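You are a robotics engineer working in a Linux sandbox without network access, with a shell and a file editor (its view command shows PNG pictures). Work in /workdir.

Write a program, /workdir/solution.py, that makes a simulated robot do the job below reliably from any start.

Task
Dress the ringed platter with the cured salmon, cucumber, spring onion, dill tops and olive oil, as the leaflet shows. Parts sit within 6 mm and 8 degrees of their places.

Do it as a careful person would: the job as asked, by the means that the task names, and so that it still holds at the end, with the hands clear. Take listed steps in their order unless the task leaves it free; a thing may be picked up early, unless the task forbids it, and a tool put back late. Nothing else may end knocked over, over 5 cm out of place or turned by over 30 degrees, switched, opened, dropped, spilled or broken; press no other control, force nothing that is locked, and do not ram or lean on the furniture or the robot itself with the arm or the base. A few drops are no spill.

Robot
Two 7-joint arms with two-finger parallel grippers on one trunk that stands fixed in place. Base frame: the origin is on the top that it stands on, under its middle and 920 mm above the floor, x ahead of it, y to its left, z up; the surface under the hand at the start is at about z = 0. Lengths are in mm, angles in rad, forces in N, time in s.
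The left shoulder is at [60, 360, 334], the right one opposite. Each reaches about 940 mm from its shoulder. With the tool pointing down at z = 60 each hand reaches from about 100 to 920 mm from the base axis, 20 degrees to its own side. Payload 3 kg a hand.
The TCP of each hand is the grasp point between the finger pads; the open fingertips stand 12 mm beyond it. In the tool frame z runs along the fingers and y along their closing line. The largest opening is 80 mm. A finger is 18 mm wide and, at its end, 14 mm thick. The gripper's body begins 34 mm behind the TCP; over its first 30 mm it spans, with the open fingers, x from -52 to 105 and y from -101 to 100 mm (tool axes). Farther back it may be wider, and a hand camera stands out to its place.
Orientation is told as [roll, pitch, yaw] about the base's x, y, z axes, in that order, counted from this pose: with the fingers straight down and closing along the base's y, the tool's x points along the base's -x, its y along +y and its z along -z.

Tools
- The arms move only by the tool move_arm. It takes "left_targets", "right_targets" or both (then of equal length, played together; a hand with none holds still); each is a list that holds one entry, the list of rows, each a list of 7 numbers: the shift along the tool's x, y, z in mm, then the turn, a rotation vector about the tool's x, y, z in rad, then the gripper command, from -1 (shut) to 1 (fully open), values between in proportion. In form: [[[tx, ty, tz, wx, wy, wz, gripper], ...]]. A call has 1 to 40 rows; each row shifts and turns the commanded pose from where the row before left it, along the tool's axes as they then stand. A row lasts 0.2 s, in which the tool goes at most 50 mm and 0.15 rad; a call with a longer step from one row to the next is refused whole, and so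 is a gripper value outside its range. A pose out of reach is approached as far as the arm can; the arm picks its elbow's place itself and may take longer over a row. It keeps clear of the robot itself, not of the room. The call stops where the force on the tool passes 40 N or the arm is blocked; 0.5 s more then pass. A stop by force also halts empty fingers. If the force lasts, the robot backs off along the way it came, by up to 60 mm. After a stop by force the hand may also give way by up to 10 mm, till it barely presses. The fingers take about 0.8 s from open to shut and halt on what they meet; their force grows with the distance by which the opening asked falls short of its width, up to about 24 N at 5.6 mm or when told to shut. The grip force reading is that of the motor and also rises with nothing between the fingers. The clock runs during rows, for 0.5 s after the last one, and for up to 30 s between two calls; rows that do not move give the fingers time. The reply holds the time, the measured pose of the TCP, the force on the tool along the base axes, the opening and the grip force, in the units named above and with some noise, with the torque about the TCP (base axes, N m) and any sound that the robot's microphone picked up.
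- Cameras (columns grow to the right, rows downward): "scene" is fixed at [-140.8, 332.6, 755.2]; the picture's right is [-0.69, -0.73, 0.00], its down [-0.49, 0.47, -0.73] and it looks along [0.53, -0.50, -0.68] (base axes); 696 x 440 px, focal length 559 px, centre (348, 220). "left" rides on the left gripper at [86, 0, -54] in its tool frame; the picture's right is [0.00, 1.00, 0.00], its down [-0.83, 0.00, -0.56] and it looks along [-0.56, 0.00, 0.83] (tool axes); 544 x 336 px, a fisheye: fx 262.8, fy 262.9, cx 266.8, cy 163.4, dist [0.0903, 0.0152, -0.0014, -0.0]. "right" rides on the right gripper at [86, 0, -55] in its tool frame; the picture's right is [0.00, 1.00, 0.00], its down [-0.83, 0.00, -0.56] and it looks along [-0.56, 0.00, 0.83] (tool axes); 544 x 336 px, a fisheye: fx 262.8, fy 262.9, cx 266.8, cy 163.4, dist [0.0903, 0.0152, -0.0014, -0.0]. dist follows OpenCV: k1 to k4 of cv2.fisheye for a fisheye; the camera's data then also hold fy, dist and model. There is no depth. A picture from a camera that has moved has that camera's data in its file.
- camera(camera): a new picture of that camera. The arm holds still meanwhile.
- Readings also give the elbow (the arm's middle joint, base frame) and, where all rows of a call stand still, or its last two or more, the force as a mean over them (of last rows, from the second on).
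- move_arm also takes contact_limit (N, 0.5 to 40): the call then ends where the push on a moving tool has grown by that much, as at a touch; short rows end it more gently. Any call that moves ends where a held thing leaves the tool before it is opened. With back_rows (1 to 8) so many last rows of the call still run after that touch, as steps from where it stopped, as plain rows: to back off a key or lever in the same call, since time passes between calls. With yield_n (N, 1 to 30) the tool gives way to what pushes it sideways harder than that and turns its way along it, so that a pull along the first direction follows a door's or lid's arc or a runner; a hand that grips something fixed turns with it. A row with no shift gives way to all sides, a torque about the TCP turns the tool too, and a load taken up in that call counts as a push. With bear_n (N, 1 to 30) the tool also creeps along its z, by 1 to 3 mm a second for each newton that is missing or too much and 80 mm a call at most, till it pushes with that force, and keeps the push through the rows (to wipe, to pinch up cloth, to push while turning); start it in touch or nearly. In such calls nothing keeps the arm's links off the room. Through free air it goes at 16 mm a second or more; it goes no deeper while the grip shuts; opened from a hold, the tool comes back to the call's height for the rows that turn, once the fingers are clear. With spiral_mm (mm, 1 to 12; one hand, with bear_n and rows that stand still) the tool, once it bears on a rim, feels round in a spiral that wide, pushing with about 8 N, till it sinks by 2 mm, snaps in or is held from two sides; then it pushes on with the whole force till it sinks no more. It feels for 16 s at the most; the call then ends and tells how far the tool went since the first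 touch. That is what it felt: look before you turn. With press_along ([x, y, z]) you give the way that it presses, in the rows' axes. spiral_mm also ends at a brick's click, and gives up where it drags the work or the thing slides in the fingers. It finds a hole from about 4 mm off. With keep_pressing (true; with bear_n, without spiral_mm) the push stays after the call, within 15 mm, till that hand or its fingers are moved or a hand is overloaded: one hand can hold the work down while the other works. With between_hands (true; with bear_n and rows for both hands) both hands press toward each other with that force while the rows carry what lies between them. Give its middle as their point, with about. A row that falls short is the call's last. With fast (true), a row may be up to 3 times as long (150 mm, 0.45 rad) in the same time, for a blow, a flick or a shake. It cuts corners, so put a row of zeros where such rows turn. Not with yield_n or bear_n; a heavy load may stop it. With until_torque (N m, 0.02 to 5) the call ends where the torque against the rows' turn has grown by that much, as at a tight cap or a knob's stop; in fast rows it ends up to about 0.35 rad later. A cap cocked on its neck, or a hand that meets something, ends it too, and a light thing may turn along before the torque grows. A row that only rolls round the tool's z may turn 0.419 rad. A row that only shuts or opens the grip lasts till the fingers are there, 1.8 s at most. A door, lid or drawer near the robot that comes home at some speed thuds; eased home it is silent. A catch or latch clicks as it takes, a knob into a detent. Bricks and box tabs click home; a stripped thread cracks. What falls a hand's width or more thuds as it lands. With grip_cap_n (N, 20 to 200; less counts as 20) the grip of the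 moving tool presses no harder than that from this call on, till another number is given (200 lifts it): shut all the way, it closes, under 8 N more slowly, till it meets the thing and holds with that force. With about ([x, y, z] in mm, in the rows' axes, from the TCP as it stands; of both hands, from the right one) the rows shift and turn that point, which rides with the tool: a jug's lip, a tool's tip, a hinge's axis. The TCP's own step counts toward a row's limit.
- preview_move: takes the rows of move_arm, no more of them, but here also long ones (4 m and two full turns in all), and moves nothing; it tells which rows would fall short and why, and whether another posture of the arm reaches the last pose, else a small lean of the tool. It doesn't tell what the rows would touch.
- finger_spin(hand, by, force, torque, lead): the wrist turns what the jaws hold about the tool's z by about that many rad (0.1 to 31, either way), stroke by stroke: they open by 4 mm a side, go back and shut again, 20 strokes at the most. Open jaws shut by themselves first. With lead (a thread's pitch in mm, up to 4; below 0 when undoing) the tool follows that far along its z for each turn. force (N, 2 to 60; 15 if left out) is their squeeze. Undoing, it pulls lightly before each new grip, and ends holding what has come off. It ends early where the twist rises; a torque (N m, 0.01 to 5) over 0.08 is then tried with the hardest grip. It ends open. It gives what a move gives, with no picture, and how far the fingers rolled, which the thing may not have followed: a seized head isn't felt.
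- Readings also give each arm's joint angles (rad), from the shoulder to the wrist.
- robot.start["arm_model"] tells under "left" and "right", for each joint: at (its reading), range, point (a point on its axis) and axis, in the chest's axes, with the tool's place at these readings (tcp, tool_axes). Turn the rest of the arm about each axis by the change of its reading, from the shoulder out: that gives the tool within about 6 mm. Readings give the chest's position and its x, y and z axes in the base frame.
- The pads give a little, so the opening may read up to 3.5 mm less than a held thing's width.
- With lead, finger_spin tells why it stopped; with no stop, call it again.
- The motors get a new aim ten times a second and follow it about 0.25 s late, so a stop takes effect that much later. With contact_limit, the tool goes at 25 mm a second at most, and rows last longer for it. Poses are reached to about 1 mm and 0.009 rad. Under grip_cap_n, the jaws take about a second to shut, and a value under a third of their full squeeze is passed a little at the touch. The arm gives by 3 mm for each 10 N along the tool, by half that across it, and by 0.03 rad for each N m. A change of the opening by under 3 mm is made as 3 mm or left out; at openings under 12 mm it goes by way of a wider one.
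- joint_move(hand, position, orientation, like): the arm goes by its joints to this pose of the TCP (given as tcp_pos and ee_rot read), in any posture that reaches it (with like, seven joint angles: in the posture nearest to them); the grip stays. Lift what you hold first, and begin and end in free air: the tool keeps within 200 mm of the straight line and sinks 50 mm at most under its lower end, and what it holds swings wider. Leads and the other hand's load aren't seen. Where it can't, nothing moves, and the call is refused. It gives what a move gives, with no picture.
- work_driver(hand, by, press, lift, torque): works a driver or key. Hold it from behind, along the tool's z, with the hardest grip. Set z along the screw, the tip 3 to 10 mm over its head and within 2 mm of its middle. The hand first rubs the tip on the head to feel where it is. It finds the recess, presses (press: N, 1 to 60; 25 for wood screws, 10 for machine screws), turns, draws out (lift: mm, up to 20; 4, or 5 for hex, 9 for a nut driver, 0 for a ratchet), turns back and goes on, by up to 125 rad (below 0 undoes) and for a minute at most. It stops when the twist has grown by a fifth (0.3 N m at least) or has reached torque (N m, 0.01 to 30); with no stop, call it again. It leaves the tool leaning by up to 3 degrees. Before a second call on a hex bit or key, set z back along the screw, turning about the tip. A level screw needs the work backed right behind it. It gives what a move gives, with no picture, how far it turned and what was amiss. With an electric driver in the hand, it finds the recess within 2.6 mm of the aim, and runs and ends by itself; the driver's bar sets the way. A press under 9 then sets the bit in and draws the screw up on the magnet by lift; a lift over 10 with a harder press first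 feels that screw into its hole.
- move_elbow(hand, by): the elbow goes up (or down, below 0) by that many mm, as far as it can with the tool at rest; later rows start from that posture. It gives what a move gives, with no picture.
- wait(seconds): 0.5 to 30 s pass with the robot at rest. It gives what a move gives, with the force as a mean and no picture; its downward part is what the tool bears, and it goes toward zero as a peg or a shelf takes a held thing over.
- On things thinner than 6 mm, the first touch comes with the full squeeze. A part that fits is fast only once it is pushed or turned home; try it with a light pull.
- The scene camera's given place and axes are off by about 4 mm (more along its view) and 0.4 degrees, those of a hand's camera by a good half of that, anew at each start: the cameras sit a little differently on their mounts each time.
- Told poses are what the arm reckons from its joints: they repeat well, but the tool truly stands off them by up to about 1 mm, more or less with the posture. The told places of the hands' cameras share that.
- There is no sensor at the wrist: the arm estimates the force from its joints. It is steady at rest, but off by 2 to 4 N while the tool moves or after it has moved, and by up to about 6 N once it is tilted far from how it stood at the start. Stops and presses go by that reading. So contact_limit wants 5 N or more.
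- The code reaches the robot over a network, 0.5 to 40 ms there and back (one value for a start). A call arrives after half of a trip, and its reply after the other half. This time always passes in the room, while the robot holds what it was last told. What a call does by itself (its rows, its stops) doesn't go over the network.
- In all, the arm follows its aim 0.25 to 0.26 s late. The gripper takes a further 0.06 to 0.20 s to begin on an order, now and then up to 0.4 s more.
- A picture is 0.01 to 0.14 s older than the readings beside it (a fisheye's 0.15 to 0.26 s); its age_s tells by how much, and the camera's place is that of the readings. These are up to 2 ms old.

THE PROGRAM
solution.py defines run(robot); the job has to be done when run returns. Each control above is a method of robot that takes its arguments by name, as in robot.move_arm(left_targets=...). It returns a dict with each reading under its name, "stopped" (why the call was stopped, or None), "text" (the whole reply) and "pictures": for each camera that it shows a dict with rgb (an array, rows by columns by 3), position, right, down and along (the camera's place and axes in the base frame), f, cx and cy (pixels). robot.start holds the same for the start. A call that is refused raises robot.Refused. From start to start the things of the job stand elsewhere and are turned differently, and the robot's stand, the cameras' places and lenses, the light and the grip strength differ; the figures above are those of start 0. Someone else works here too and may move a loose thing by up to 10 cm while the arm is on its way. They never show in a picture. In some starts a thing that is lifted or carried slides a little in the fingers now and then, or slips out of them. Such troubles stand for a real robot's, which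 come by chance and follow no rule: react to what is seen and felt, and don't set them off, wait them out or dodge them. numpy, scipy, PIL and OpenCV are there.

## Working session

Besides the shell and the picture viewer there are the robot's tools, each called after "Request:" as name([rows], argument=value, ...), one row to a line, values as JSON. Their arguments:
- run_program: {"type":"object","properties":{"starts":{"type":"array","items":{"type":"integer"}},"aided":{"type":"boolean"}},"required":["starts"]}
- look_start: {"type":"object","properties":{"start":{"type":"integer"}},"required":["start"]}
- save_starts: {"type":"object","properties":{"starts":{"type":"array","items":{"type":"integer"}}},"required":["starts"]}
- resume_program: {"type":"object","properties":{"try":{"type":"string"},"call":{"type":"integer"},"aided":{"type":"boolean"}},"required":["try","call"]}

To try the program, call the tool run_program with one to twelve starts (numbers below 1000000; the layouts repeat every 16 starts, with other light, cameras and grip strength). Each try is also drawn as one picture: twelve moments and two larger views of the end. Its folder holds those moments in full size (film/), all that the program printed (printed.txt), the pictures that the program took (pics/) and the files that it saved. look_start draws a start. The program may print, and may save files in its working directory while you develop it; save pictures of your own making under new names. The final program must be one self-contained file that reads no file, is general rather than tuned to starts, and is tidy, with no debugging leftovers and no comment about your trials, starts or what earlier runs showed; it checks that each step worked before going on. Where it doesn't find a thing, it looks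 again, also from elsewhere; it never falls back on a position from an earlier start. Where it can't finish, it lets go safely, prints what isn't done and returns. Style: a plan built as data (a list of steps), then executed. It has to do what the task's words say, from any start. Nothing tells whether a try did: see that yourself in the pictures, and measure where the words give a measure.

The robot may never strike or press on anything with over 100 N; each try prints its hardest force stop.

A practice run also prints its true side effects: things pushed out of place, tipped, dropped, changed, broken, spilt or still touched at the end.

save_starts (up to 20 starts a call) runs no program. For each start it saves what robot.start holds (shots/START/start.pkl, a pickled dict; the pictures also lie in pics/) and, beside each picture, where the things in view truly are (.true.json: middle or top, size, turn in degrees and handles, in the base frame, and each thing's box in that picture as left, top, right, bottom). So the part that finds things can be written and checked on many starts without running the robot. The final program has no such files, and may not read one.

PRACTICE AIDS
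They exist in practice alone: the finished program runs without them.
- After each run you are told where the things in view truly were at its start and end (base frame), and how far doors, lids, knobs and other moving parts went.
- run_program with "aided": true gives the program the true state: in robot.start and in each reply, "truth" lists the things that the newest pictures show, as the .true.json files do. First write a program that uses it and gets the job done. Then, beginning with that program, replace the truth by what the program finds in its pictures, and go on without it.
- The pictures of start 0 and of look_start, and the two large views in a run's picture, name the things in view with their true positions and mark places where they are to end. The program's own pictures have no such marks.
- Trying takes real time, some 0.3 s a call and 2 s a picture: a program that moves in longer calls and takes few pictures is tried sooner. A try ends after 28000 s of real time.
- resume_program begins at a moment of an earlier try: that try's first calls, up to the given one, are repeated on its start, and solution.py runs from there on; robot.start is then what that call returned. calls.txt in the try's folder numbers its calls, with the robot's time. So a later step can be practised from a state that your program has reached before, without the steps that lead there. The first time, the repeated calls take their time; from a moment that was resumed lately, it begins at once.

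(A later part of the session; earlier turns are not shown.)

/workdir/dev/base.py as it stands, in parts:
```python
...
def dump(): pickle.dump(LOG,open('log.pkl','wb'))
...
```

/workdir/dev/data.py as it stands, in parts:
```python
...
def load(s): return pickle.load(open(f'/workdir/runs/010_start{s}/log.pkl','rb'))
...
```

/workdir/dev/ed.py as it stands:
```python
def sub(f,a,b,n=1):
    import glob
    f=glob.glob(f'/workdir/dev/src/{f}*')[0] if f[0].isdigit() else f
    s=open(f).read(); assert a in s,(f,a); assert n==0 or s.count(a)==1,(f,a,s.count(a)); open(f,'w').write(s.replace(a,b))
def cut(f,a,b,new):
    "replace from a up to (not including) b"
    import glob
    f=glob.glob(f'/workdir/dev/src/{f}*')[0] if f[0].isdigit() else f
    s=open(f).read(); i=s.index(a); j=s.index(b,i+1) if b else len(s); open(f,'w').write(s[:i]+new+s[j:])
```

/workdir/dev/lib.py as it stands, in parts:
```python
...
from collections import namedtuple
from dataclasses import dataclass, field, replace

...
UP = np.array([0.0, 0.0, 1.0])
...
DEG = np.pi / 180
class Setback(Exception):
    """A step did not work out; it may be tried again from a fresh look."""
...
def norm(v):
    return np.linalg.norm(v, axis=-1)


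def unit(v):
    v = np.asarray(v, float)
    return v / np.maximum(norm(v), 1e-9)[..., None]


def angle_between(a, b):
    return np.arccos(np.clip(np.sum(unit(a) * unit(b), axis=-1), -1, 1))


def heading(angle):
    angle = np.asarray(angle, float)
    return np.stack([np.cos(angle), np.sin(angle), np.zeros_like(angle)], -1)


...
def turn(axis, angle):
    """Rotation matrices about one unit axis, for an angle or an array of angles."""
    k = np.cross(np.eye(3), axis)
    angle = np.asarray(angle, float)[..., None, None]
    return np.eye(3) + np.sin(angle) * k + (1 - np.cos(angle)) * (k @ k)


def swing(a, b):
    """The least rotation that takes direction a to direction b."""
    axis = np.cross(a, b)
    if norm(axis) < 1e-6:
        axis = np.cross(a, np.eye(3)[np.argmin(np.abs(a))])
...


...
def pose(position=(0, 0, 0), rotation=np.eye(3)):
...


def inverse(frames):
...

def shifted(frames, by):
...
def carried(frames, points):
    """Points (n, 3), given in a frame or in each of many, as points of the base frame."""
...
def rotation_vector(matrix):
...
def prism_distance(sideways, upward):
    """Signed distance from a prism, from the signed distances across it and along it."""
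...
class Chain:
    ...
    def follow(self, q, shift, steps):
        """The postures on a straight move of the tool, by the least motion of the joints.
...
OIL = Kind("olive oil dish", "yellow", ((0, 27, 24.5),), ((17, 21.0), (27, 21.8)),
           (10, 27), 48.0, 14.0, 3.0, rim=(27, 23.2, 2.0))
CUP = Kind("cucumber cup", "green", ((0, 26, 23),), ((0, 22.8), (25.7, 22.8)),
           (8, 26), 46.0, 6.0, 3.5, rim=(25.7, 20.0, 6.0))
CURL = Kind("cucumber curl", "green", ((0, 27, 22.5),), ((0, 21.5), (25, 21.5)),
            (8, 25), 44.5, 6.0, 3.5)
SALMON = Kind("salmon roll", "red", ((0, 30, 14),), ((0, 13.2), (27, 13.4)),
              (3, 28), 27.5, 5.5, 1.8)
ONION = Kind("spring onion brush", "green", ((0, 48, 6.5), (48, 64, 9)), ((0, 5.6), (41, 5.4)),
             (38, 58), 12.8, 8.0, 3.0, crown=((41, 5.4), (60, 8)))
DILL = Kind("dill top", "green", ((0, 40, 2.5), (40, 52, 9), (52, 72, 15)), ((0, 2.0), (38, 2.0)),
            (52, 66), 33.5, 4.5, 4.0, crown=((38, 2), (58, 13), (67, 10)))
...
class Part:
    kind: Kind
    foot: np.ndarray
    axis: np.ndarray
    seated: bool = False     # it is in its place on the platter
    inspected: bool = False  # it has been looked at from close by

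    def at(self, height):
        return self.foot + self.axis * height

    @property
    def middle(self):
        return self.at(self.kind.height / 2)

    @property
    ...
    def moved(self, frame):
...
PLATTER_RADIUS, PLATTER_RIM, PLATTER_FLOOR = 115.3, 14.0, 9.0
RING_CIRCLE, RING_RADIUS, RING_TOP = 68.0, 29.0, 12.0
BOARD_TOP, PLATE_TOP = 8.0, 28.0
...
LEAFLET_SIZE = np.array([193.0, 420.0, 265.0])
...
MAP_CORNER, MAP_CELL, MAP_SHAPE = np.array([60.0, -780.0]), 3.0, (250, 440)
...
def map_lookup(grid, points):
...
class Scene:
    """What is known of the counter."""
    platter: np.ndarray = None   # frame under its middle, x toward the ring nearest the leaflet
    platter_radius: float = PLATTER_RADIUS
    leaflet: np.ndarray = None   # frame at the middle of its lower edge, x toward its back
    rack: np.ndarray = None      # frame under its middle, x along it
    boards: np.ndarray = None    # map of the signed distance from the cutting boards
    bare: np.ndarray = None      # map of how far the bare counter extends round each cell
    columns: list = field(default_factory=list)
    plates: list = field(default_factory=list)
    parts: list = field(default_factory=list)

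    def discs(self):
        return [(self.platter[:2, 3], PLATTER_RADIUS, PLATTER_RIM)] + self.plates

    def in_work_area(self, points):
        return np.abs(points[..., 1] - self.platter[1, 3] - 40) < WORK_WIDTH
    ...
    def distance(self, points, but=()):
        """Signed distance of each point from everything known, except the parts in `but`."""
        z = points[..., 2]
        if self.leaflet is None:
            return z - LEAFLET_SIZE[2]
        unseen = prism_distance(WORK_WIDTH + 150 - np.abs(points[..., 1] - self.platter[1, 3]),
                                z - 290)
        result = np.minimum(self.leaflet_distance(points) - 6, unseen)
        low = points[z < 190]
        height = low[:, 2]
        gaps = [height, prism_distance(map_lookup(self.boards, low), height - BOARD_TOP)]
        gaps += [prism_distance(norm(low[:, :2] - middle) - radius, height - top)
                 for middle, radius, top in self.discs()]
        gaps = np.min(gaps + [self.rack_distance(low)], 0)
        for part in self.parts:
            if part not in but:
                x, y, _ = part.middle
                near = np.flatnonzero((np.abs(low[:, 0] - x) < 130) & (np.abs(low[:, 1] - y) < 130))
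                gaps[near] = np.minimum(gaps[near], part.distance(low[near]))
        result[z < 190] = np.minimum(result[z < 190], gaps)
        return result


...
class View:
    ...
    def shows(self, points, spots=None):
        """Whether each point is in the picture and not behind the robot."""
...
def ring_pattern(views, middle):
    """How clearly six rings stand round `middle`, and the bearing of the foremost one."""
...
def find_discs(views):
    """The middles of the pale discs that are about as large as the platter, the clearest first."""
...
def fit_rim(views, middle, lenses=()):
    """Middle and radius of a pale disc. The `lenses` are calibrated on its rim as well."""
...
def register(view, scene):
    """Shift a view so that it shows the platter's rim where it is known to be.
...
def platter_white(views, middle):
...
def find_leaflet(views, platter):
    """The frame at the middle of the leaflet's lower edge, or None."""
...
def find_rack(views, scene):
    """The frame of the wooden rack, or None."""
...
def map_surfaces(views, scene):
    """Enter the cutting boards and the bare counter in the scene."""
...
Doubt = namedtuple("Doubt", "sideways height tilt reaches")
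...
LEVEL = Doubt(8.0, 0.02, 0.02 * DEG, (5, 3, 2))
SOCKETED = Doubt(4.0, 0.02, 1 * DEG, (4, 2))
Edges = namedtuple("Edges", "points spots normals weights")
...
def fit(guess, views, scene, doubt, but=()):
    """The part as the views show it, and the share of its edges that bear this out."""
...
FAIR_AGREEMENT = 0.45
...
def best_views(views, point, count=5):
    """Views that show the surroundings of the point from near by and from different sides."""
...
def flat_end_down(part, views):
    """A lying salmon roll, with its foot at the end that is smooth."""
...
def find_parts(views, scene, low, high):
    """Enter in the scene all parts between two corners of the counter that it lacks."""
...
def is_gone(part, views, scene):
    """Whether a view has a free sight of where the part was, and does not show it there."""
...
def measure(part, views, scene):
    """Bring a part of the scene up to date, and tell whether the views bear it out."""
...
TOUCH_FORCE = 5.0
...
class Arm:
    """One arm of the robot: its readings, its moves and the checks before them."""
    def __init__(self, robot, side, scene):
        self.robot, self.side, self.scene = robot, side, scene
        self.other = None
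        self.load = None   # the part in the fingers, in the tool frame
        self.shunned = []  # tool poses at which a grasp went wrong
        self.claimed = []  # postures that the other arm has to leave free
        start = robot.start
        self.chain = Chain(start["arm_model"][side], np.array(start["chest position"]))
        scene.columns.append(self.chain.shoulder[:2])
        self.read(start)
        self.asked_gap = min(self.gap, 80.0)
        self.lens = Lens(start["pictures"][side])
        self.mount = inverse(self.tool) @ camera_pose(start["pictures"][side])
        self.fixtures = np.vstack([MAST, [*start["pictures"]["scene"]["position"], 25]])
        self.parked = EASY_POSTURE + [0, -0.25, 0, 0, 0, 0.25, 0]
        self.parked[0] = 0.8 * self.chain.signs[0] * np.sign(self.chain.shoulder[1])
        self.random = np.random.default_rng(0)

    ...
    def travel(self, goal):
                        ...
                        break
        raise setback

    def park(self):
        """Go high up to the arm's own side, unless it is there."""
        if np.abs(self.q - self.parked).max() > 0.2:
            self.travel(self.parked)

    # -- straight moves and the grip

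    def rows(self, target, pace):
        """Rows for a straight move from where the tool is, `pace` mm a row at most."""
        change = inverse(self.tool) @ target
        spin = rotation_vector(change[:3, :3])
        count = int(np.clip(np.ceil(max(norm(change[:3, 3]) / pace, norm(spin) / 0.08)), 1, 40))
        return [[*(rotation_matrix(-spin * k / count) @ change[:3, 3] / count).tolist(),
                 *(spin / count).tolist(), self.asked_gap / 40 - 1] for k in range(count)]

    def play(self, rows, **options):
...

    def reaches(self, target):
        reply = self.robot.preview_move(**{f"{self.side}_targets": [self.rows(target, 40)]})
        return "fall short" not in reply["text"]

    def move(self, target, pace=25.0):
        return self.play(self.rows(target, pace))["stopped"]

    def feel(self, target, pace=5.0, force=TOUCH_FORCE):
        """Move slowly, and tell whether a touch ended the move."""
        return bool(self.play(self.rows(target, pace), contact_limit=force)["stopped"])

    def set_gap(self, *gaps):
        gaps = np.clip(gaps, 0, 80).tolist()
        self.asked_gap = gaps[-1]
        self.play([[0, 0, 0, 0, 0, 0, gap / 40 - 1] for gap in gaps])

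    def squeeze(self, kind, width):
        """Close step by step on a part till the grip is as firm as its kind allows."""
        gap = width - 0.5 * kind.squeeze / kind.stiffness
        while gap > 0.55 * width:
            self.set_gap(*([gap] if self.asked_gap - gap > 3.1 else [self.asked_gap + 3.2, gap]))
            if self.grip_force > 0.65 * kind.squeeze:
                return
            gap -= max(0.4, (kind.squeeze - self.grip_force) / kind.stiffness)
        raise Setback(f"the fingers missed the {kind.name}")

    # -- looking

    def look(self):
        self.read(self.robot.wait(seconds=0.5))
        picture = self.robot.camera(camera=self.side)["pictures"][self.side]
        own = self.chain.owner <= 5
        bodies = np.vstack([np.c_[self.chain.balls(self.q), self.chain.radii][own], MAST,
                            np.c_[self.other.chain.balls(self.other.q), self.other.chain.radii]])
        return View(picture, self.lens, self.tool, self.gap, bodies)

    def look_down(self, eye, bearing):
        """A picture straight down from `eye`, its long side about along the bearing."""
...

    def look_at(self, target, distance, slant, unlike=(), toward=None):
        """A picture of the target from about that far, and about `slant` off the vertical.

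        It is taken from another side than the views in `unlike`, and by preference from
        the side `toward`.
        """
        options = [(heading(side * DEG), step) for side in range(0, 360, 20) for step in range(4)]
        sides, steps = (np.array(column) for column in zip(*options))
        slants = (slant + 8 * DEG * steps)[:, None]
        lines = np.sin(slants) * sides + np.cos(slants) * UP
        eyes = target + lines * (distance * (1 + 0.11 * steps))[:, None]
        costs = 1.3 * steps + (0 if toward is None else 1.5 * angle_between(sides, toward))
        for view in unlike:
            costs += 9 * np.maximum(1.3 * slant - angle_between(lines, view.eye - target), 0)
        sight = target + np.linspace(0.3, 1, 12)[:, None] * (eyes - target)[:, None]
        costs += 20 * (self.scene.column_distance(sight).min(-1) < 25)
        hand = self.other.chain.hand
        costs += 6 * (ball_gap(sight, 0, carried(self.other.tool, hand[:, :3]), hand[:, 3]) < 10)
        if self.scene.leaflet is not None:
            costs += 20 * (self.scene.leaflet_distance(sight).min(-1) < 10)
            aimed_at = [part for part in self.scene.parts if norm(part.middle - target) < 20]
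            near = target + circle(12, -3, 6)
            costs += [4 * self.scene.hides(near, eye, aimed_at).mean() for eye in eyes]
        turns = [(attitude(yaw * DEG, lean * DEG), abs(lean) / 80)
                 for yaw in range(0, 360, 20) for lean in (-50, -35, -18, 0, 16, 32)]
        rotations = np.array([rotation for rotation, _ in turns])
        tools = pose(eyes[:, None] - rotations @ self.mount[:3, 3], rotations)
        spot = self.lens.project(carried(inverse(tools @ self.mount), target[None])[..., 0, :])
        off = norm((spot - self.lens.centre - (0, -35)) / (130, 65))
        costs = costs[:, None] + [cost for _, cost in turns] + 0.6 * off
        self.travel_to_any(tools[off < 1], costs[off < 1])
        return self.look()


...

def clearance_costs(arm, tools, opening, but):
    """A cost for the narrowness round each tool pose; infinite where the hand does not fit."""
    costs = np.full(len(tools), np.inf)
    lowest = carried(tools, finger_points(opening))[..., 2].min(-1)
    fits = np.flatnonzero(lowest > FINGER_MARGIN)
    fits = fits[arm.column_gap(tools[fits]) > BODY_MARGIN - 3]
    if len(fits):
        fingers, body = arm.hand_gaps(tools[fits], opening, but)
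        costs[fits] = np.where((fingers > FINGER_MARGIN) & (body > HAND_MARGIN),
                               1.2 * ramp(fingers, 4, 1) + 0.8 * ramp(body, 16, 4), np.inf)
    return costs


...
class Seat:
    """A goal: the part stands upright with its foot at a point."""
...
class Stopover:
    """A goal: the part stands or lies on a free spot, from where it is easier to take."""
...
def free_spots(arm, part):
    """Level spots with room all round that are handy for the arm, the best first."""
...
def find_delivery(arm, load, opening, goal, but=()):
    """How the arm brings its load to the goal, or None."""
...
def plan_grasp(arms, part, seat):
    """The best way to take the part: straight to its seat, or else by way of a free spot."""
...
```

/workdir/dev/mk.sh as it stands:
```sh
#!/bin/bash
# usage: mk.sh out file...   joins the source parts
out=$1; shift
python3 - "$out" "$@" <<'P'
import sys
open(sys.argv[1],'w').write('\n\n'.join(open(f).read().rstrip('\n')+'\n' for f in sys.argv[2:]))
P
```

```bash
cd /workdir/dev; python3 - <<'E'
from ed import *
sub('30','''    seated: bool = False     # it is in its place on the platter
    inspected: bool = False  # it has been looked at from close by
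''','''    step: tuple = None       # the step of the plan that it fulfils where it is
    inspected: bool = False  # it has been looked at from close by
    failures: int = 0        # how often it could not be taken
''')
sub('30','''    columns: list = field''','''    unknown: float = 270.0       # the height up to which things may stand that are not mapped yet
    columns: list = field''')
sub('30','''    boards: np.ndarray = None    # map of the signed distance from the cutting boards
''','''    boards: np.ndarray = field(  # map of the signed distance from the cutting boards
        default_factory=lambda: np.full(MAP_SHAPE, 200.0))
''')
sub('30','return z - LEAFLET_SIZE[2]','return z - self.unknown')
sub('30','''        gaps = [height, prism_distance(map_lookup(self.boards, low), height - BOARD_TOP)]
''','''        gaps = [height - self.unknown,
                prism_distance(map_lookup(self.boards, low), height - BOARD_TOP)]
''')
sub('60','unlike=(), toward=None):','unlike=(), toward=()):')
sub('60','''        the side `toward`.''','''        one of the sides in `toward`.''')
sub('60','''        costs = 1.3 * steps + (0 if toward is None else 1.5 * angle_between(sides, toward))
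''','''        costs = 1.3 * steps
        if len(toward):
            costs += 4 * np.min([angle_between(sides, side) for side in toward], 0) ** 2
''')
sub('60','slants = (slant + 8 * DEG * steps)[:, None]','slants = (slant + (55 * DEG - slant) * steps / 3)[:, None]')
cut('60','    def reaches(','    def move(','')
sub('60','while gap > 0.55 * width:','while gap > min(0.6 * width, width - 3):')
sub('60','''    # -- looking
''','''    def has_grip(self):
        return self.grip_force > 0.8

    # -- looking
''')
E
cat > src/80_lookout.py <<'E'
# ---------------------------------------------------------------- keeping track of the counter

SURVEY_HEIGHT, SWEEP_HEIGHT = 440.0, 290.0
# Where to look for the platter: ahead of the robot first, then farther to the sides.
SURVEY_SPOTS = [[(480, -400), (340, -280), (480, -130), (340, 20)],
                [(480, 150), (340, 280), (340, -560)]]
# Where to look for the parts, counted from the platter.
SWEEP_SPOTS = [(130, -280), (-70, -330), (-40, -200), (130, -100), (-80, -10), (130, 80),
               (-100, 170), (170, 260), (-60, 330), (200, 370)]


class Lookout:
    """Maps the counter with the hand cameras and keeps the map up to date."""

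    def __init__(self, arms, scene):
        self.arms, self.scene = arms, scene
        self.sweeps = 0

    def survey(self):
        arm, scene, views = self.arms[0], self.scene, []
        arm.take_the_floor()
        for spots in SURVEY_SPOTS:
            views += self.views_down([(x, y, SURVEY_HEIGHT) for x, y in spots], 90 * DEG)
            if self.find_platter(views):
                break
        else:
            raise Setback("the ringed platter is not to be seen")
        self.sweep(views)
        scene.unknown = 0.0

    def views_down(self, eyes, bearing):
        """Pictures straight down from as many of the places as a hand can reach."""
        views = []
        for eye in eyes:
            for arm in self.arms:
                with suppress(Setback):
                    arm.take_the_floor()
                    views.append(arm.look_down(np.array(eye, float), bearing))
                    break
        return views

    def find_platter(self, views):
        """Enter the platter, other plates and the leaflet in the scene, if the platter shows."""
        scene, discs = self.scene, []
        for middle in find_discs(views):
            with suppress(Setback):
                discs.append(fit_rim(views, middle))
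        for middle, _ in sorted(discs, key=lambda disc: abs(disc[1] - PLATTER_RADIUS)):
            for arm in self.arms:
                arm.lens.white = platter_white(views, middle)
            scene.platter = pose(middle)
            scene.plates = [(other[:2], radius, PLATE_TOP) for other, radius in discs
                            if other is not middle]
            scene.leaflet = find_leaflet(views, middle)
            if scene.leaflet is not None:
                scene.unknown = DILL.height
                if self.calibrate(views):
                    return True
        return False

    def calibrate(self, survey):
        """Calibrate both cameras on the disc taken for the platter; tell whether it has rings."""
        scene, views = self.scene, list(survey)
        for arm in self.arms[::-1]:
            arm.take_the_floor()
            own = []
            for distance, slant in ((270, 15), (200, 35), (200, 35), (220, 30)):
                target = scene.platter[:3, 3] + PLATTER_RIM * UP
                with suppress(Setback):
                    own.append(arm.look_at(target, distance, slant * DEG, own[1:]))
            views += own
        lenses = [arm.lens for arm in self.arms if any(view.lens is arm.lens for view in views)]
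        middle, scene.platter_radius = fit_rim(views, scene.platter[:3, 3], lenses)
        for lens in lenses:
            lens.white = platter_white([view for view in views if view.lens is lens], middle)
        for view in views:
            view.masks.clear()
        clearness, bearing = ring_pattern(views[len(survey):], middle)
        scene.platter = pose(middle, turn(UP, bearing))
        return clearness > 0.04

    def sweep(self, earlier=()):
        """Look over the whole counter, from other places each time, and map it anew."""
        scene = self.scene
        middle = scene.platter[:3, 3] + 30 * min(self.sweeps, 1) * heading(2.4 * self.sweeps)
        self.sweeps += 1
        views = self.views_down([middle + (x, y, SWEEP_HEIGHT) for x, y in SWEEP_SPOTS], 0)
        views += earlier
        scene.rack = find_rack(views, scene)
        map_surfaces(views, scene)
        self.review(views, (90, middle[1] - 370), (760, middle[1] + 440))

    def review(self, views, low, high):
        """Between two corners, forget the loose parts that are gone and enter the new ones."""
        scene = self.scene
        for part in scene.loose_parts():
            inside = (part.middle[:2] > low).all() and (part.middle[:2] < high).all()
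            if inside and is_gone(part, best_views(views, part.middle), scene):
                scene.parts.remove(part)
        find_parts(views, scene, low, high)

    def views_of(self, point, distance, slant, sides):
        """A picture of the point for each entry of `sides`, which lists the sides to prefer."""
        views = []
        right, left = self.arms
        far = norm(point - right.chain.shoulder) > norm(point - left.chain.shoulder) + 130
        for toward in sides:
            for arm in (left, right) if far else (right, left):
                with suppress(Setback):
                    arm.take_the_floor()
                    views.append(arm.look_at(point, distance, slant, views, toward))
                    break
        if len(views) < 2:
            raise Setback("no camera gets a look at a place")
        return views

    def search_round(self, point):
        views = self.views_of(point * [1, 1, 0], 240, 28 * DEG, [()] * 4)
        self.review(views, point[:2] - 150, point[:2] + 150)

    def inspect(self, part):
        """Look closely at where the part was; return the part that is there now, or None."""
        scene, middle = self.scene, part.middle
        views = self.views_of(middle, 175, 32 * DEG, [()] * 3)
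        scene.parts.remove(part)
        self.review(views, middle[:2] - 125, middle[:2] + 125)
        found = min(scene.loose_parts(), key=lambda other: norm(other.middle - middle), default=None)
        if found is None or norm(found.middle - middle) > 20:
            if is_gone(part, views, scene) or not measure(part, views, scene):
                return None
            scene.parts.append(found := part)
        found.inspected, found.failures = True, part.failures
        if found.kind is SALMON and found.tilt > 60 * DEG:
            views = self.views_of(middle, 150, 55 * DEG, [[found.axis], [-found.axis]])
            turned = flat_end_down(found, views)
            found.foot, found.axis = turned.foot, turned.axis
        return found

    def inspect_lookalikes(self, kind):
        for part in self.scene.loose_parts():
            alike = (part.kind.colour, part.kind.slender) == (kind.colour, kind.slender)
            if alike and not part.inspected and part in self.scene.parts:
                self.inspect(part)
            if self.scene.loose_parts(kind):
                return

    def find(self, kind, near):
        """A loose part of the kind, freshly measured."""
        searches = [self.sweep, lambda: self.inspect_lookalikes(kind)]
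        for _ in range(10):
            loose = self.scene.loose_parts(kind)
            if loose:
                part = self.inspect(min(loose, key=lambda p: (p.failures, norm(p.middle - near))))
                if part and part.kind is kind:
                    return part
            elif searches:
                searches.pop(0)()
        raise Setback(f"no {kind.name} is to be seen")
E
cat > src/85_cook.py <<'E'
# ---------------------------------------------------------------- dressing the platter

# A part of this kind goes on that ring (None: the middle one), into that part, at that height.
Step = namedtuple("Step", "kind ring into level")
CUP_RINGS, CURL_RINGS = (0, 2, 4), (1, 3, 5)
CUP_FLOOR = PLATTER_FLOOR + 9.0
PLAN = [
    Step(OIL, None, None, PLATTER_FLOOR),
    *(Step(CUP, ring, None, PLATTER_FLOOR) for ring in CUP_RINGS),
    *(Step(CURL, ring, None, PLATTER_FLOOR) for ring in CURL_RINGS),
    *(Step(SALMON, ring, CUP, CUP_FLOOR) for ring in CUP_RINGS),
    *(Step(ONION, ring, CURL, PLATTER_FLOOR) for ring in CURL_RINGS),
    *(Step(DILL, ring, SALMON, CUP_FLOOR) for ring in CUP_RINGS),
]
ATTEMPTS = 9
HOVER = 7.0   # how far above its receiver a part waits to be lined up


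def describe(step):
    ring = "the middle ring" if step.ring is None else f"ring {step.ring + 1}"
    return f"the {step.kind.name} on {ring}"


class Cook:
    """Carries out the steps of the plan."""

    def __init__(self, robot):
        self.scene = Scene()
        self.arms = right, left = [Arm(robot, side, self.scene) for side in ("right", "left")]
        right.other, left.other = left, right
        self.lookout = Lookout(self.arms, self.scene)

    def is_done(self, step):
        return any(part.step == step for part in self.scene.parts)

    def receiver(self, step):
        return next((part for part in self.scene.parts
                     if part.step and part.step[:2] == (step.into, step.ring)), None)

    def place(self, step):
        """Where the leaflet wants the foot of the step's part."""
        offset = 0 if step.ring is None else RING_CIRCLE * heading(step.ring * np.pi / 3)
        return carried(self.scene.platter, (offset + step.level * UP)[None])[0]

    def seat(self, step):
        """Where the foot has to go to enter its receiver."""
        receiver = self.receiver(step)
        if receiver is None:
            return Seat(self.place(step))
        return Seat(np.r_[receiver.at(receiver.kind.height)[:2], step.level])

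    def carry_out(self, step):
        for _ in range(ATTEMPTS):
            if self.is_done(step) or step.into and not self.receiver(step):
                return
            try:
                holder = next((arm for arm in self.arms if arm.load), None) or self.fetch(step)
                self.deliver(holder, step)
            except Setback as setback:
                print(f"{describe(step)}: {setback}")
                self.notice_losses()
        self.empty_hands()

    def fetch(self, step):
        """Get a part for the step into a hand that can seat it, and return that arm."""
        seat = self.seat(step)
        near = seat.foot
        for _ in range(4):
            part = self.lookout.find(step.kind, near)
            part.failures += 1
            grasp = plan_grasp(self.arms, part, seat)
            self.take(part, grasp)
            if grasp.goal is seat:
                return grasp.arm
            near = self.put_down(grasp.arm, grasp.goal).middle
        raise Setback("it does not come to lie handy")

    def take(self, part, grasp):
        arm, scene, name = grasp.arm, self.scene, part.kind.name
        arm.take_the_floor()
        arm.travel(grasp.approach.posture)
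        view, top = arm.look(), arm.tool
        seen, agreement = fit(part, [view], scene, LEVEL, [part])
        shift = (seen.middle - part.middle) * (agreement > FAIR_AGREEMENT)
        if is_gone(part, [view], scene) or norm(shift) > 3:
            raise Setback(f"the {name} is not where it was")
        target = shifted(grasp.approach.tool, shift)
        try:
            arm.set_gap(grasp.holds.opening)
            if arm.lower(target, grasp.approach.way, part.kind.radius + 25) > 2:
                raise Setback(f"the fingers met something on their way to the {name}")
            arm.squeeze(part.kind, grasp.holds.width)
        except Setback:
            arm.shunned.append(target)
            arm.set_gap(grasp.holds.opening)
            arm.move(top)
            raise
        arm.load = centred(part.moved(inverse(shifted(arm.tool, -shift))))
        arm.opening = grasp.holds.opening
        scene.parts.remove(part)
        arm.move(top, pace=12.0)
        arm.check_grip()

    def bring(self, arm, goal):
        """Carry the load to the free point above the goal."""
        delivery = find_delivery(arm, arm.load, arm.opening, goal)
        if delivery is None:
            raise Setback(f"the {arm.side} hand cannot set its part down as it holds it")
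        arm.take_the_floor()
        arm.travel(delivery.posture)
        arm.check_grip()
        return delivery

    def let_go(self, arm, way):
        """Open the fingers, draw back, and enter the part in the scene."""
        part, arm.load = arm.load.moved(arm.tool), None
        self.scene.parts.append(part)
        arm.set_gap(arm.opening)
        arm.move(shifted(arm.tool, way), pace=12.0)
        arm.set_gap(80)
        return part

    def put_down(self, arm, goal):
        delivery = self.bring(arm, goal)
        arm.lower(delivery.tool, delivery.way, 20)
        return self.let_go(arm, delivery.way)

    def deliver(self, arm, step):
        """Seat the load, with the other hand's camera watching, and check the result."""
        receiver = self.receiver(step)
        depth = (receiver.at(receiver.kind.height)[2] if receiver else RING_TOP) - step.level
        delivery = self.bring(arm, self.seat(step))
        self.post_watcher(arm, delivery, self.seat(step).foot + (depth + 10) * UP, step.kind)
        target = delivery.tool
        try:
            for _ in range(4):
                target = self.line_up(arm, step, target)
                change = inverse(delivery.tool) @ target
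                if norm(change[:3, 3]) > 12 or norm(rotation_vector(change[:3, :3])) > 12 * DEG:
                    raise Setback("it has shifted in the fingers")
                hover = shifted(target, (depth + HOVER) * UP)
                if norm((hover - arm.tool)[:3, 3]) < 2:
                    break
                arm.move(hover, pace=12.0)
            short = arm.lower(target, UP, depth + HOVER)
            arm.check_grip()
            if short > 2.5:
                raise Setback(f"it stopped {short:.0f} mm above its seat")
        except Setback:
            arm.move(shifted(delivery.tool, delivery.way), pace=12.0)
            raise
        self.verify(self.let_go(arm, delivery.way), step, self.platter_views())

    def post_watcher(self, arm, delivery, point, kind):
        """Bring the other hand's camera to where it sees the point across the line of this one."""
        arm.claimed = arm.chain.follow(arm.q[None], -delivery.way, 2)[0][0]
        across = arm.tool[:3, 1]
        try:
            arm.other.go_to_see(point, 170, (62 if kind.slender else 48) * DEG, (), (across, -across))
        finally:
            arm.claimed = []

    def platter_views(self):
        """A picture from each hand, set right by the platter's rim."""
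        views = [arm.look() for arm in self.arms]
        for arm, view in zip(self.arms, views):
            error = register(view, self.scene)
            arm.error = np.zeros(3) if error is None else error
        return views

    def line_up(self, arm, step, target):
        """Measure the load and its receiver; return the tool pose near `target` that seats it."""
        scene, receiver = self.scene, self.receiver(step)
        views = self.platter_views()
        arm.check_grip()
        tool = shifted(arm.tool, arm.error)
        held, agreement = fit(arm.load.moved(tool), views, scene, HELD)
        if agreement > 0.25:
            arm.load = held.moved(inverse(tool))
        rotation = swing(target[:3, :3] @ arm.load.axis, UP) @ target[:3, :3]
        return pose(self.seat(step).foot - rotation @ arm.load.foot - arm.error, rotation)

    def verify(self, part, step, views):
        found, agreement = fit(Part(part.kind, self.seat(step).foot, UP), views, self.scene, LEVEL, [part])
        if agreement > 0.25:
            part.foot, part.axis = found.foot, found.axis
        part.step = step

    def notice_losses(self):
        """Look for any part that has left the fingers."""
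        for arm in self.arms:
            if arm.load and not arm.has_grip():
                fallen, arm.load = arm.load.moved(arm.tool), None
                arm.set_gap(80)
                with suppress(Setback):
                    self.lookout.search_round(fallen.middle)

    def empty_hands(self):
        for arm in self.arms:
            for standing in (True, False):
                if arm.load and not (standing and arm.load.kind.slender):
                    with suppress(Setback):
                        self.put_down(arm, Stopover(free_spots(arm, arm.load), standing))

    def step_back(self):
        self.empty_hands()
        for arm in self.arms:
            with suppress(Setback):
                arm.take_the_floor()


def run(robot):
    cook = Cook(robot)
    try:
        cook.lookout.survey()
        for step in PLAN:
            cook.carry_out(step)
    except Setback as setback:
        print(f"Stopping: {setback}")
    cook.step_back()
    for step in PLAN:
        if not cook.is_done(step):
            print(f"Not done: {describe(step)}")
E
python3 - <<'E'
from ed import *
sub('00','from dataclasses','from contextlib import suppress\nfrom dataclasses')
sub('30','''    def discs(self):''','''    def loose_parts(self, kind=None):
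        return [part for part in self.parts if part.step is None and kind in (None, part.kind)]

    def discs(self):''')
sub('52','SOCKETED =','HELD = Doubt(3.0, 3.0, 6 * DEG, (7, 5, 3, 2))\nSOCKETED =')
sub('60','''        self.shunned = []''','''        self.opening = 80.0       # the opening that frees that part
        self.error = np.zeros(3)  # how far the tool was last seen to stand off its reading
        self.shunned = []''')
sub('60','''    # -- straight moves and the grip
''','''    def take_the_floor(self):
        """Get the other arm out of the way."""
        try:
            self.other.park()
        except Setback:
            self.park()
            self.other.park()

    # -- straight moves and the grip
''')
cut('60','    def feel(','    def set_gap','''    def lower(self, target, way, careful):
        """Go to the target against `way`, the last `careful` mm only till a touch.

        Returns by how much the tool stays short of it.
        """
        start = shifted(target, unit(way) * careful)
        for _ in range(2):
            if norm((start - self.tool)[:3, 3]) > 0.4:
                self.move(start)
        stopped = self.play(self.rows(target, 5.0), contact_limit=TOUCH_FORCE)["stopped"]
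        if not stopped and norm((target - self.tool)[:3, 3]) > 0.6:
            self.play(self.rows(target, 5.0), contact_limit=TOUCH_FORCE)
        return norm((target - self.tool)[:3, 3])

''')
sub('60','''        return self.grip_force > 0.8
''','''        return self.grip_force > 0.8

    def check_grip(self):
        if not self.has_grip():
            raise Setback("it has slipped out of the fingers")
''')
sub('60','''    def look_at(self, target, distance, slant, unlike=(), toward=()):
        """A picture of the target from about that far, and about `slant` off the vertical.

        It is taken from another side than the views in `unlike`, and by preference from
''','''    def look_at(self, target, distance, slant, unlike=(), toward=()):
        self.go_to_see(target, distance, slant, unlike, toward)
        return self.look()

    def go_to_see(self, target, distance, slant, unlike, toward):
        """Aim the camera at the target from about that far, and about `slant` off the vertical.

        It looks from another side than the views in `unlike`, and by preference from
''')
sub('60','''costs[off < 1])
        return self.look()''','''costs[off < 1])''')
sub('70','def clearance_costs','''def centred(load):
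    """A part in the tool frame, as the closing fingers have pushed it between them."""
    height = np.clip((4 * UP - load.foot) @ load.axis, 0, load.kind.height)
    if abs(load.axis[1]) > 0.7:
        height = load.kind.height / 2
    return replace(load, foot=load.foot - load.at(height) * [0, 1, 0])


def clearance_costs''')
E
cat > x_dev.py <<'E'
# ---- development wrapper
import pickle,time,sys,copy,traceback
np.set_printoptions(precision=1,suppress=True,linewidth=200)
LOG=[];TR=[[]];CLOCK=[0];OUT=open('dev.txt','w')
def say(*a): print(f'{CLOCK[0]:6.0f} v{len(LOG)}',*a,file=OUT,flush=True)
def pp(p): return f'{p.kind.name[-4:]} {p.middle} t{p.tilt/DEG:.0f}' if p else 'None'
def near(p):
    T=[t for t in TR[0] if t['name'][-4:]==p.kind.name[-4:]]
    if not T: return ''
    t=min(T,key=lambda t:norm(p.middle-t['centre']));return f"| err {p.middle-t['centre']} T{t['tilt']}"
def raw(p): return p and (p.kind.name,p.foot,p.axis,p.step and PLAN.index(p.step))
def hook(cls,name,after=None,before=None):
    f=getattr(cls,name) if cls else globals()[name]
    def g(*a,**k):
        b=before and before(*a,**k)
        try: r=f(*a,**k)
        except Setback as e: say('  setback in',name,e);raise
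        after and after(r,*a,**k);return r
    setattr(cls,name,g) if cls else globals().__setitem__(name,g)
_run=run
def run(robot):
    t0=time.time();C=[]
    for n in ('camera','move_arm','joint_move','wait'):
        def w(f=getattr(robot,n),n=n,**k):
            d=f(**k);CLOCK[0]=d.get('time',CLOCK[0])
            if n=='camera': TR[0]=d.get('truth') or []
            if d.get('stopped'): say('  STOP',n,d['stopped'])
            return d
        setattr(robot,n,w)
    hook(Cook,'__init__',lambda r,s,rb:C.append(s))
    def view(r,s,picture,lens,tool,gap,bodies):
        arm=[a for a in C[0].arms if a.lens is lens][0];sc=C[0].scene
        tag=[f.name for f in traceback.extract_stack() if f.name not in('g','view','look','look_at','<listcomp>')][-3:]
        LOG.append(dict(picture=dict(picture,rgb=cv2.imencode('.png',picture['rgb'])[1]),tool=tool,gap=gap,bodies=bodies.astype(np.float32),tag=tag,side=arm.side,truth=TR[0],time=CLOCK[0],
            parts=[raw(p) for p in sc.parts],arms={a.side:dict(tool=a.tool,q=a.q,gap=a.gap,load=raw(a.load),opening=a.opening) for a in C[0].arms},step=STEP[0]))
    STEP=[None];hook(View,'__init__',view)
    def st(s,step): STEP[0]=PLAN.index(step);s.is_done(step) or say('==',describe(step))
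    hook(Cook,'carry_out',before=st)
    hook(Lookout,'sweep',lambda r,s,*a:say('sweep',len(s.scene.parts),[pp(p) for p in s.scene.loose_parts()]))
    hook(Lookout,'inspect',lambda r,s,p:say('inspect',pp(r),r and near(r),'n',len(s.scene.parts)))
    hook(Lookout,'search_round',lambda r,s,p:say('search',p,len(s.scene.parts),pp(s.scene.parts[-1])))
    def desc(g,arms,p,seat):
        t=g.approach.tool;l=p.moved(inverse(t));h=carried(inverse(p.frame),t[None,:3,3])[0]
        say(f"plan {g.arm.side} {type(g.goal).__name__}{getattr(g.goal,'standing','')} cost {g.cost:.1f} lean {angle_between(t[:3,2],-UP)/DEG*np.sign(t[2,0]):.0f} axis {np.degrees(np.arctan2(l.axis[0],-l.axis[2])):.0f} h {h[2]:.0f} off {norm(h[:2]):.0f} w {g.holds.width}")
    hook(None,'plan_grasp',desc)
    hook(Arm,'squeeze',lambda r,s,*a:say('squeeze ask %.1f gap'%s.asked_gap,s.gap,'F',s.grip_force))
    hook(Arm,'lower',lambda r,s,t,*a,**k:say('lower',(s.tool-t)[:3,3],'F',s.grip_force))
    hook(Arm,'travel');hook(Arm,'travel_to_any');hook(Cook,'take');hook(Cook,'deliver')
    def ft(r,guess,views,scene,doubt,but=()):
        who=traceback.extract_stack()[-3].name
        if who in('take','line_up','verify'): say(' fit',who,'moved',r[0].middle-guess.middle,'%.0f deg a%.2f'%(angle_between(r[0].axis,guess.axis)/DEG,r[1]),pp(r[0]),near(r[0]),*([a.error for a in C[0].arms] if who!='take' else []))
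    hook(None,'fit',ft)
    EXTRA(locals())
    try: _run(robot)
    except Exception: say(traceback.format_exc());print(traceback.format_exc()[-600:])
    finally:
        sc=dict(vars(C[0].scene));sc['parts']=[raw(p) for p in sc['parts']]
        pickle.dump((LOG,sc,{a.side:(a.lens.correction,a.lens.white) for a in C[0].arms}),open('log.pkl','wb'));print(len(LOG),'views',round(time.time()-t0),'s');OUT.close()
def EXTRA(env): pass
E
./mk.sh lib.py src/*.py; ./mk.sh ../solution.py src/*.py x_dev.py; python3 -m pyflakes lib.py 2>&1 | head; python3 -c "import lib"
```

```text
python3.13: No module named pyflakes
```

Request:
run_program(starts=[5,3], aided=true)

```text
start 5: the program ran to its end; ended at 238 s after 114 calls; force stops 0; side effects: bites oil is still touched; picture: runs/011_start5/film.png
truly, at the start (base frame, mm): ringed platter middle [350.0, -120.0, 7.0], turned -90.0 degrees; cucumber cup middle [364.0, 144.0, 13.0], turned 175.0 degrees; salmon roll middle [179.0, -99.0, 15.0], turned 8.0 degrees; dill top middle [428.0, 149.0, 6.0], turned -105.0 degrees; cucumber ribbon curl middle [409.0, 71.0, 14.0], turned 41.0 degrees; spring onion brush middle [495.0, 138.0, 37.0], turned -90.0 degrees; cucumber cup middle [191.0, 129.0, 21.0], turned 127.0 degrees; salmon roll middle [176.0, -186.0, 15.0], turned -40.0 degrees; dill top middle [591.0, 118.0, 6.0], turned 120.0 degrees; cucumber ribbon curl middle [273.0, 95.0, 22.0], turned -20.0 degrees; spring onion brush middle [495.0, 74.0, 37.0], turned -90.0 degrees; cucumber cup middle [212.0, 31.0, 21.0], turned -40.0 degrees; salmon roll middle [514.0, -209.0, 15.0], turned 169.0 degrees; dill top middle [443.0, -309.0, 6.0], turned -94.0 degrees; cucumber ribbon curl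 middle [273.0, 31.0, 22.0], turned 50.0 degrees; spring onion brush middle [495.0, 10.0, 37.0], turned -90.0 degrees
truly, at the end (base frame, mm): ringed platter middle [350.0, -120.0, 7.0], turned -90.0 degrees; cucumber cup middle [364.0, 144.0, 13.0], turned 175.0 degrees; salmon roll middle [179.0, -99.0, 15.0], turned 8.0 degrees; dill top middle [428.0, 149.0, 6.0], turned -105.0 degrees; cucumber ribbon curl middle [409.0, 71.0, 14.0], turned 41.0 degrees; spring onion brush middle [495.0, 138.0, 37.0], turned -90.0 degrees; cucumber cup middle [191.0, 129.0, 21.0], turned 127.0 degrees; salmon roll middle [176.0, -186.0, 15.0], turned -40.0 degrees; dill top middle [591.0, 118.0, 6.0], turned 120.0 degrees; cucumber ribbon curl middle [273.0, 95.0, 22.0], turned -20.0 degrees; spring onion brush middle [495.0, 74.0, 37.0], turned -90.0 degrees; cucumber cup middle [212.0, 31.0, 21.0], turned -40.0 degrees; salmon roll middle [514.0, -209.0, 15.0], turned 169.0 degrees; dill top middle [443.0, -309.0, 6.0], turned -94.0 degrees; cucumber ribbon curl middle [273.0, 31.0, 22.0], turned 50.0 degrees; spring onion brush middle [495.0, 10.0, 37.0], turned -90.0 degrees
 ring 2: the right arm refused a move: it found no way there; nothing moved
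the cucumber curl on ring 2: the right arm refused a move: it found no way there; nothing moved
the cucumber curl on ring 2: the right arm refused a move: it found no way there; nothing moved
the cucumber curl on ring 2: the right arm refused a move: it found no way there; nothing moved
the cucumber curl on ring 2: the right arm refused a move: it found no way there; nothing moved
the cucumber curl on ring 2: no clear way for the right arm
the cucumber curl on ring 2: the right arm refused a move: it found no way there; nothing moved
the cucumber curl on ring 4: no clear way for the right arm
the cucumber curl on ring 4: no clear way for the right arm
the cucumber curl on ring 4: the right arm refused a move: it found no way there; nothing moved
the cucumber curl on ring 4: no clear way for the right arm
the cucumber curl on ring 4: the right arm refused a move: it found no way there; nothing moved
the cucumber curl on ring 4: the right arm refused a move: it found no way there; nothing moved
the cucumber curl on ring 4: no clear way for the right arm
the cucumber curl on ring 4: no clear way for the right arm
the cucumber curl on ring 4: the right arm refused a move: it found no way there; nothing moved
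the cucumber curl on ring 6: the right arm refused a move: it found no way there; nothing moved
the cucumber curl on ring 6: no clear way for the right arm
the cucumber curl on ring 6: no clear way for the right arm
the cucumber curl on ring 6: no clear way for the right arm
the cucumber curl on ring 6: no clear way for the right arm
the cucumber curl on ring 6: no clear way for the right arm
the cucumber curl on ring 6: no clear way for the right arm
the cucumber curl on ring 6: no clear way for the right arm
the cucumber curl on ring 6: no clear way for the right arm
Not done: the olive oil dish on the middle ring
Not done: the cucumber cup on ring 1
Not done: the cucumber cup on ring 3
Not done: the cucumber cup on ring 5
Not done: the cucumber curl on ring 2
Not done: the cucumber curl on ring 4
Not done: the cucumber curl on ring 6
Not done: the salmon roll on ring 1
Not done: the salmon roll on ring 3
Not done: the salmon roll on ring 5
Not done: the spring onion brush on ring 2
Not done: the spring onion brush on ring 4
Not done: the spring onion brush on ring 6
Not done: the dill top on ring 1
Not done: the dill top on ring 3
Not done: the dill top on ring 5
26 views 376 s

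start 3: the program ran to its end; ended at 402 s after 157 calls; force stops 0; side effects: bites oil is still touched; picture: runs/011_start3/film.png
truly, at the start (base frame, mm): ringed platter middle [346.0, -125.0, 7.0], turned -90.0 degrees; cucumber cup middle [424.0, 61.0, 13.0], turned 153.0 degrees; salmon roll middle [481.0, -317.0, 15.0], turned -171.0 degrees; dill top middle [588.0, 167.0, 6.0], turned -166.0 degrees; cucumber ribbon curl middle [432.0, 153.0, 14.0], turned -95.0 degrees; spring onion brush middle [495.0, 138.0, 37.0], turned -90.0 degrees; cucumber cup middle [212.0, 95.0, 21.0], turned -65.0 degrees; salmon roll middle [235.0, -407.0, 23.0], turned 20.0 degrees; dill top middle [359.0, 98.0, 6.0], turned -152.0 degrees; cucumber ribbon curl middle [313.0, 158.0, 19.0], turned -178.0 degrees; spring onion brush middle [495.0, 74.0, 37.0], turned -90.0 degrees; cucumber cup middle [212.0, 31.0, 21.0], turned -40.0 degrees; salmon roll middle [316.0, -367.0, 23.0], turned -130.0 degrees; dill top middle [356.0, 30.0, 6.0], turned -147.0 degrees; cucumber ribbon curl middle [175.0, -90.0, 14.0], turned -85.0 degrees; spring onion brush middle [495.0, 10.0, 37.0], turned -90.0 degrees
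truly, at the end (base frame, mm): ringed platter middle [346.0, -125.0, 7.0], turned -90.0 degrees; cucumber cup middle [424.0, 61.0, 13.0], turned 153.0 degrees; salmon roll middle [481.0, -317.0, 15.0], turned -171.0 degrees; dill top middle [588.0, 167.0, 6.0], turned -166.0 degrees; cucumber ribbon curl middle [432.0, 153.0, 14.0], turned -95.0 degrees; spring onion brush middle [495.0, 138.0, 37.0], turned -90.0 degrees; cucumber cup middle [212.0, 95.0, 21.0], turned -65.0 degrees; salmon roll middle [235.0, -407.0, 23.0], turned 20.0 degrees; dill top middle [359.0, 98.0, 6.0], turned -152.0 degrees; cucumber ribbon curl middle [313.0, 158.0, 19.0], turned -178.0 degrees; spring onion brush middle [495.0, 74.0, 37.0], turned -90.0 degrees; cucumber cup middle [212.0, 31.0, 21.0], turned -40.0 degrees; salmon roll middle [316.0, -367.0, 23.0], turned -130.0 degrees; dill top middle [356.0, 30.0, 6.0], turned -147.0 degrees; cucumber ribbon curl middle [175.0, -90.0, 14.0], turned -85.0 degrees; spring onion brush middle [495.0, 10.0, 37.0], turned -90.0 degrees
r cup on ring 5: no clear posture for the left arm
the cucumber cup on ring 5: no clear posture for the left arm
the cucumber cup on ring 5: no clear posture for the left arm
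the cucumber curl on ring 2: no clear posture for the left arm
the cucumber curl on ring 2: no clear posture for the left arm
the cucumber curl on ring 2: no clear posture for the left arm
the cucumber curl on ring 2: no clear posture for the left arm
the cucumber curl on ring 2: no clear posture for the left arm
the cucumber curl on ring 2: no clear posture for the left arm
the cucumber curl on ring 2: no clear posture for the left arm
the cucumber curl on ring 2: no clear posture for the left arm
the cucumber curl on ring 2: no clear posture for the left arm
the cucumber curl on ring 4: no clear posture for the left arm
the cucumber curl on ring 4: no clear posture for the left arm
the cucumber curl on ring 4: no clear posture for the left arm
the cucumber curl on ring 4: no clear posture for the left arm
the cucumber curl on ring 4: no clear posture for the left arm
the cucumber curl on ring 4: no clear posture for the left arm
the cucumber curl on ring 4: no clear posture for the left arm
the cucumber curl on ring 4: no clear posture for the left arm
the cucumber curl on ring 4: no clear posture for the left arm
the cucumber curl on ring 6: no clear posture for the left arm
the cucumber curl on ring 6: no clear posture for the left arm
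the cucumber curl on ring 6: no clear posture for the left arm
the cucumber curl on ring 6: no clear posture for the left arm
the cucumber curl on ring 6: no clear posture for the left arm
the cucumber curl on ring 6: no clear posture for the left arm
the cucumber curl on ring 6: no clear posture for the left arm
the cucumber curl on ring 6: no clear posture for the left arm
the cucumber curl on ring 6: no clear posture for the left arm
Not done: the olive oil dish on the middle ring
Not done: the cucumber cup on ring 1
Not done: the cucumber cup on ring 3
Not done: the cucumber cup on ring 5
Not done: the cucumber curl on ring 2
Not done: the cucumber curl on ring 4
Not done: the cucumber curl on ring 6
Not done: the salmon roll on ring 1
Not done: the salmon roll on ring 3
Not done: the salmon roll on ring 5
Not done: the spring onion brush on ring 2
Not done: the spring onion brush on ring 4
Not done: the spring onion brush on ring 6
Not done: the dill top on ring 1
Not done: the dill top on ring 3
Not done: the dill top on ring 5
26 views 598 s
```

```bash
cd /workdir/runs; for s in 5 3; do head -14 011_start$s/dev.txt | cut -c1-420; done; sed -n 84,100p 011_start5/calls.txt | cut -c1-250; ls 011_start5 | head -20
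```

```text
    93 v22 sweep 15 [' cup [363.5 144.3  13. ] t0', ' cup [190.9 129.1  22.4] t1', ' cup [211.   30.7  23.1] t7', 'curl [409.3  70.1  13.5] t0', 'curl [273.2  30.4  22.2] t4', 'roll [ 514.2 -209.8   15. ] t0', 'roll [ 176.5 -185.6   15. ] t0', 'roll [178.6 -98.2  15. ] t0', 'dish [ 305.1 -310.4   21.5] t0', 'rush [495.1   9.6  37. ] t0', 'rush [495.2  73.9  37. ] t0', 'rush [494.6 138.2  37. ] t0', ' top [590.3 119.1
    93 v22 == the olive oil dish on the middle ring
   137 v25 inspect dish [ 305.2 -310.4   21.5] t0  n 15
   137 v25 plan right Seat cost 0.4 lean -6 axis -6 h 22 off 0 w 48.0
   145 v26  fit take moved [-0.6 -0.4 -0. ] 0 deg a0.63 dish [ 304.6 -310.8   21.5] t0 
   150 v26 lower [ 0.2  0.  -0.4] F 0.0
   151 v26 squeeze ask 45.7 gap 48.7 F 18.3
   152 v26   setback in travel no clear way for the right arm
   152 v26   setback in deliver no clear way for the right arm
   152 v26   setback in travel no clear way for the right arm
   152 v26   setback in deliver no clear way for the right arm
   152 v26   setback in travel no clear way for the right arm
   152 v26   setback in deliver no clear way for the right arm
   152 v26   setback in travel no clear way for the right arm
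    99 v22 sweep 16 [' cup [423.2  61.3  13. ] t0', ' cup [210.6  95.1  21.2] t2', ' cup [210.8  30.6  21.8] t1', 'curl [312.9 159.1  19.1] t19', 'curl [430.9 153.8  13.5] t0', 'curl [173.8 -90.9  13.5] t0', 'roll [ 481.1 -316.9   15. ] t0', 'roll [ 234.5 -407.2   23.4] t2', 'roll [ 317. -367.   22.] t2', 'dish [ 357.8 -315.4   20.3] t1', 'rush [494.7  10.8  37. ] t0', 'rush [494.7  74.9  37. ] t0', 'rush [493.6 139.
    99 v22 == the olive oil dish on the middle ring
   129 v25 inspect dish [ 357.  -315.4   20. ] t3  n 16
   129 v25 plan right Seat cost 0.8 lean 9 axis 6 h 22 off 0 w 48.0
   132 v26  fit take moved [ 0.8 -0.1 -0. ] 0 deg a0.79 dish [ 357.8 -315.5   20. ] t3 
   138 v26 lower [ 0.4 -0.1  0.2] F 0.1
   139 v26 squeeze ask 45.7 gap 49.0 F 24.3
   142 v26   setback in travel_to_any no clear posture for the left arm
   142 v26   setback in deliver no clear posture for the left arm
   147 v26   setback in travel_to_any no clear posture for the left arm
   147 v26   setback in deliver no clear posture for the left arm
   151 v26   setback in travel_to_any no clear posture for the left arm
   151 v26   setback in deliver no clear posture for the left arm
   155 v26   setback in travel_to_any no clear posture for the left arm
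84 145.0 s wait
85 145.0 s camera
86 146.2 s move_arm
87 146.9 s move_arm
88 147.6 s move_arm
89 150.1 s move_arm
90 151.0 s move_arm
91 152.5 s move_arm
92 183.8 s joint_move
calls.txt
dev.txt
film
film.png
log.pkl
pics
printed.txt
solution.py
```

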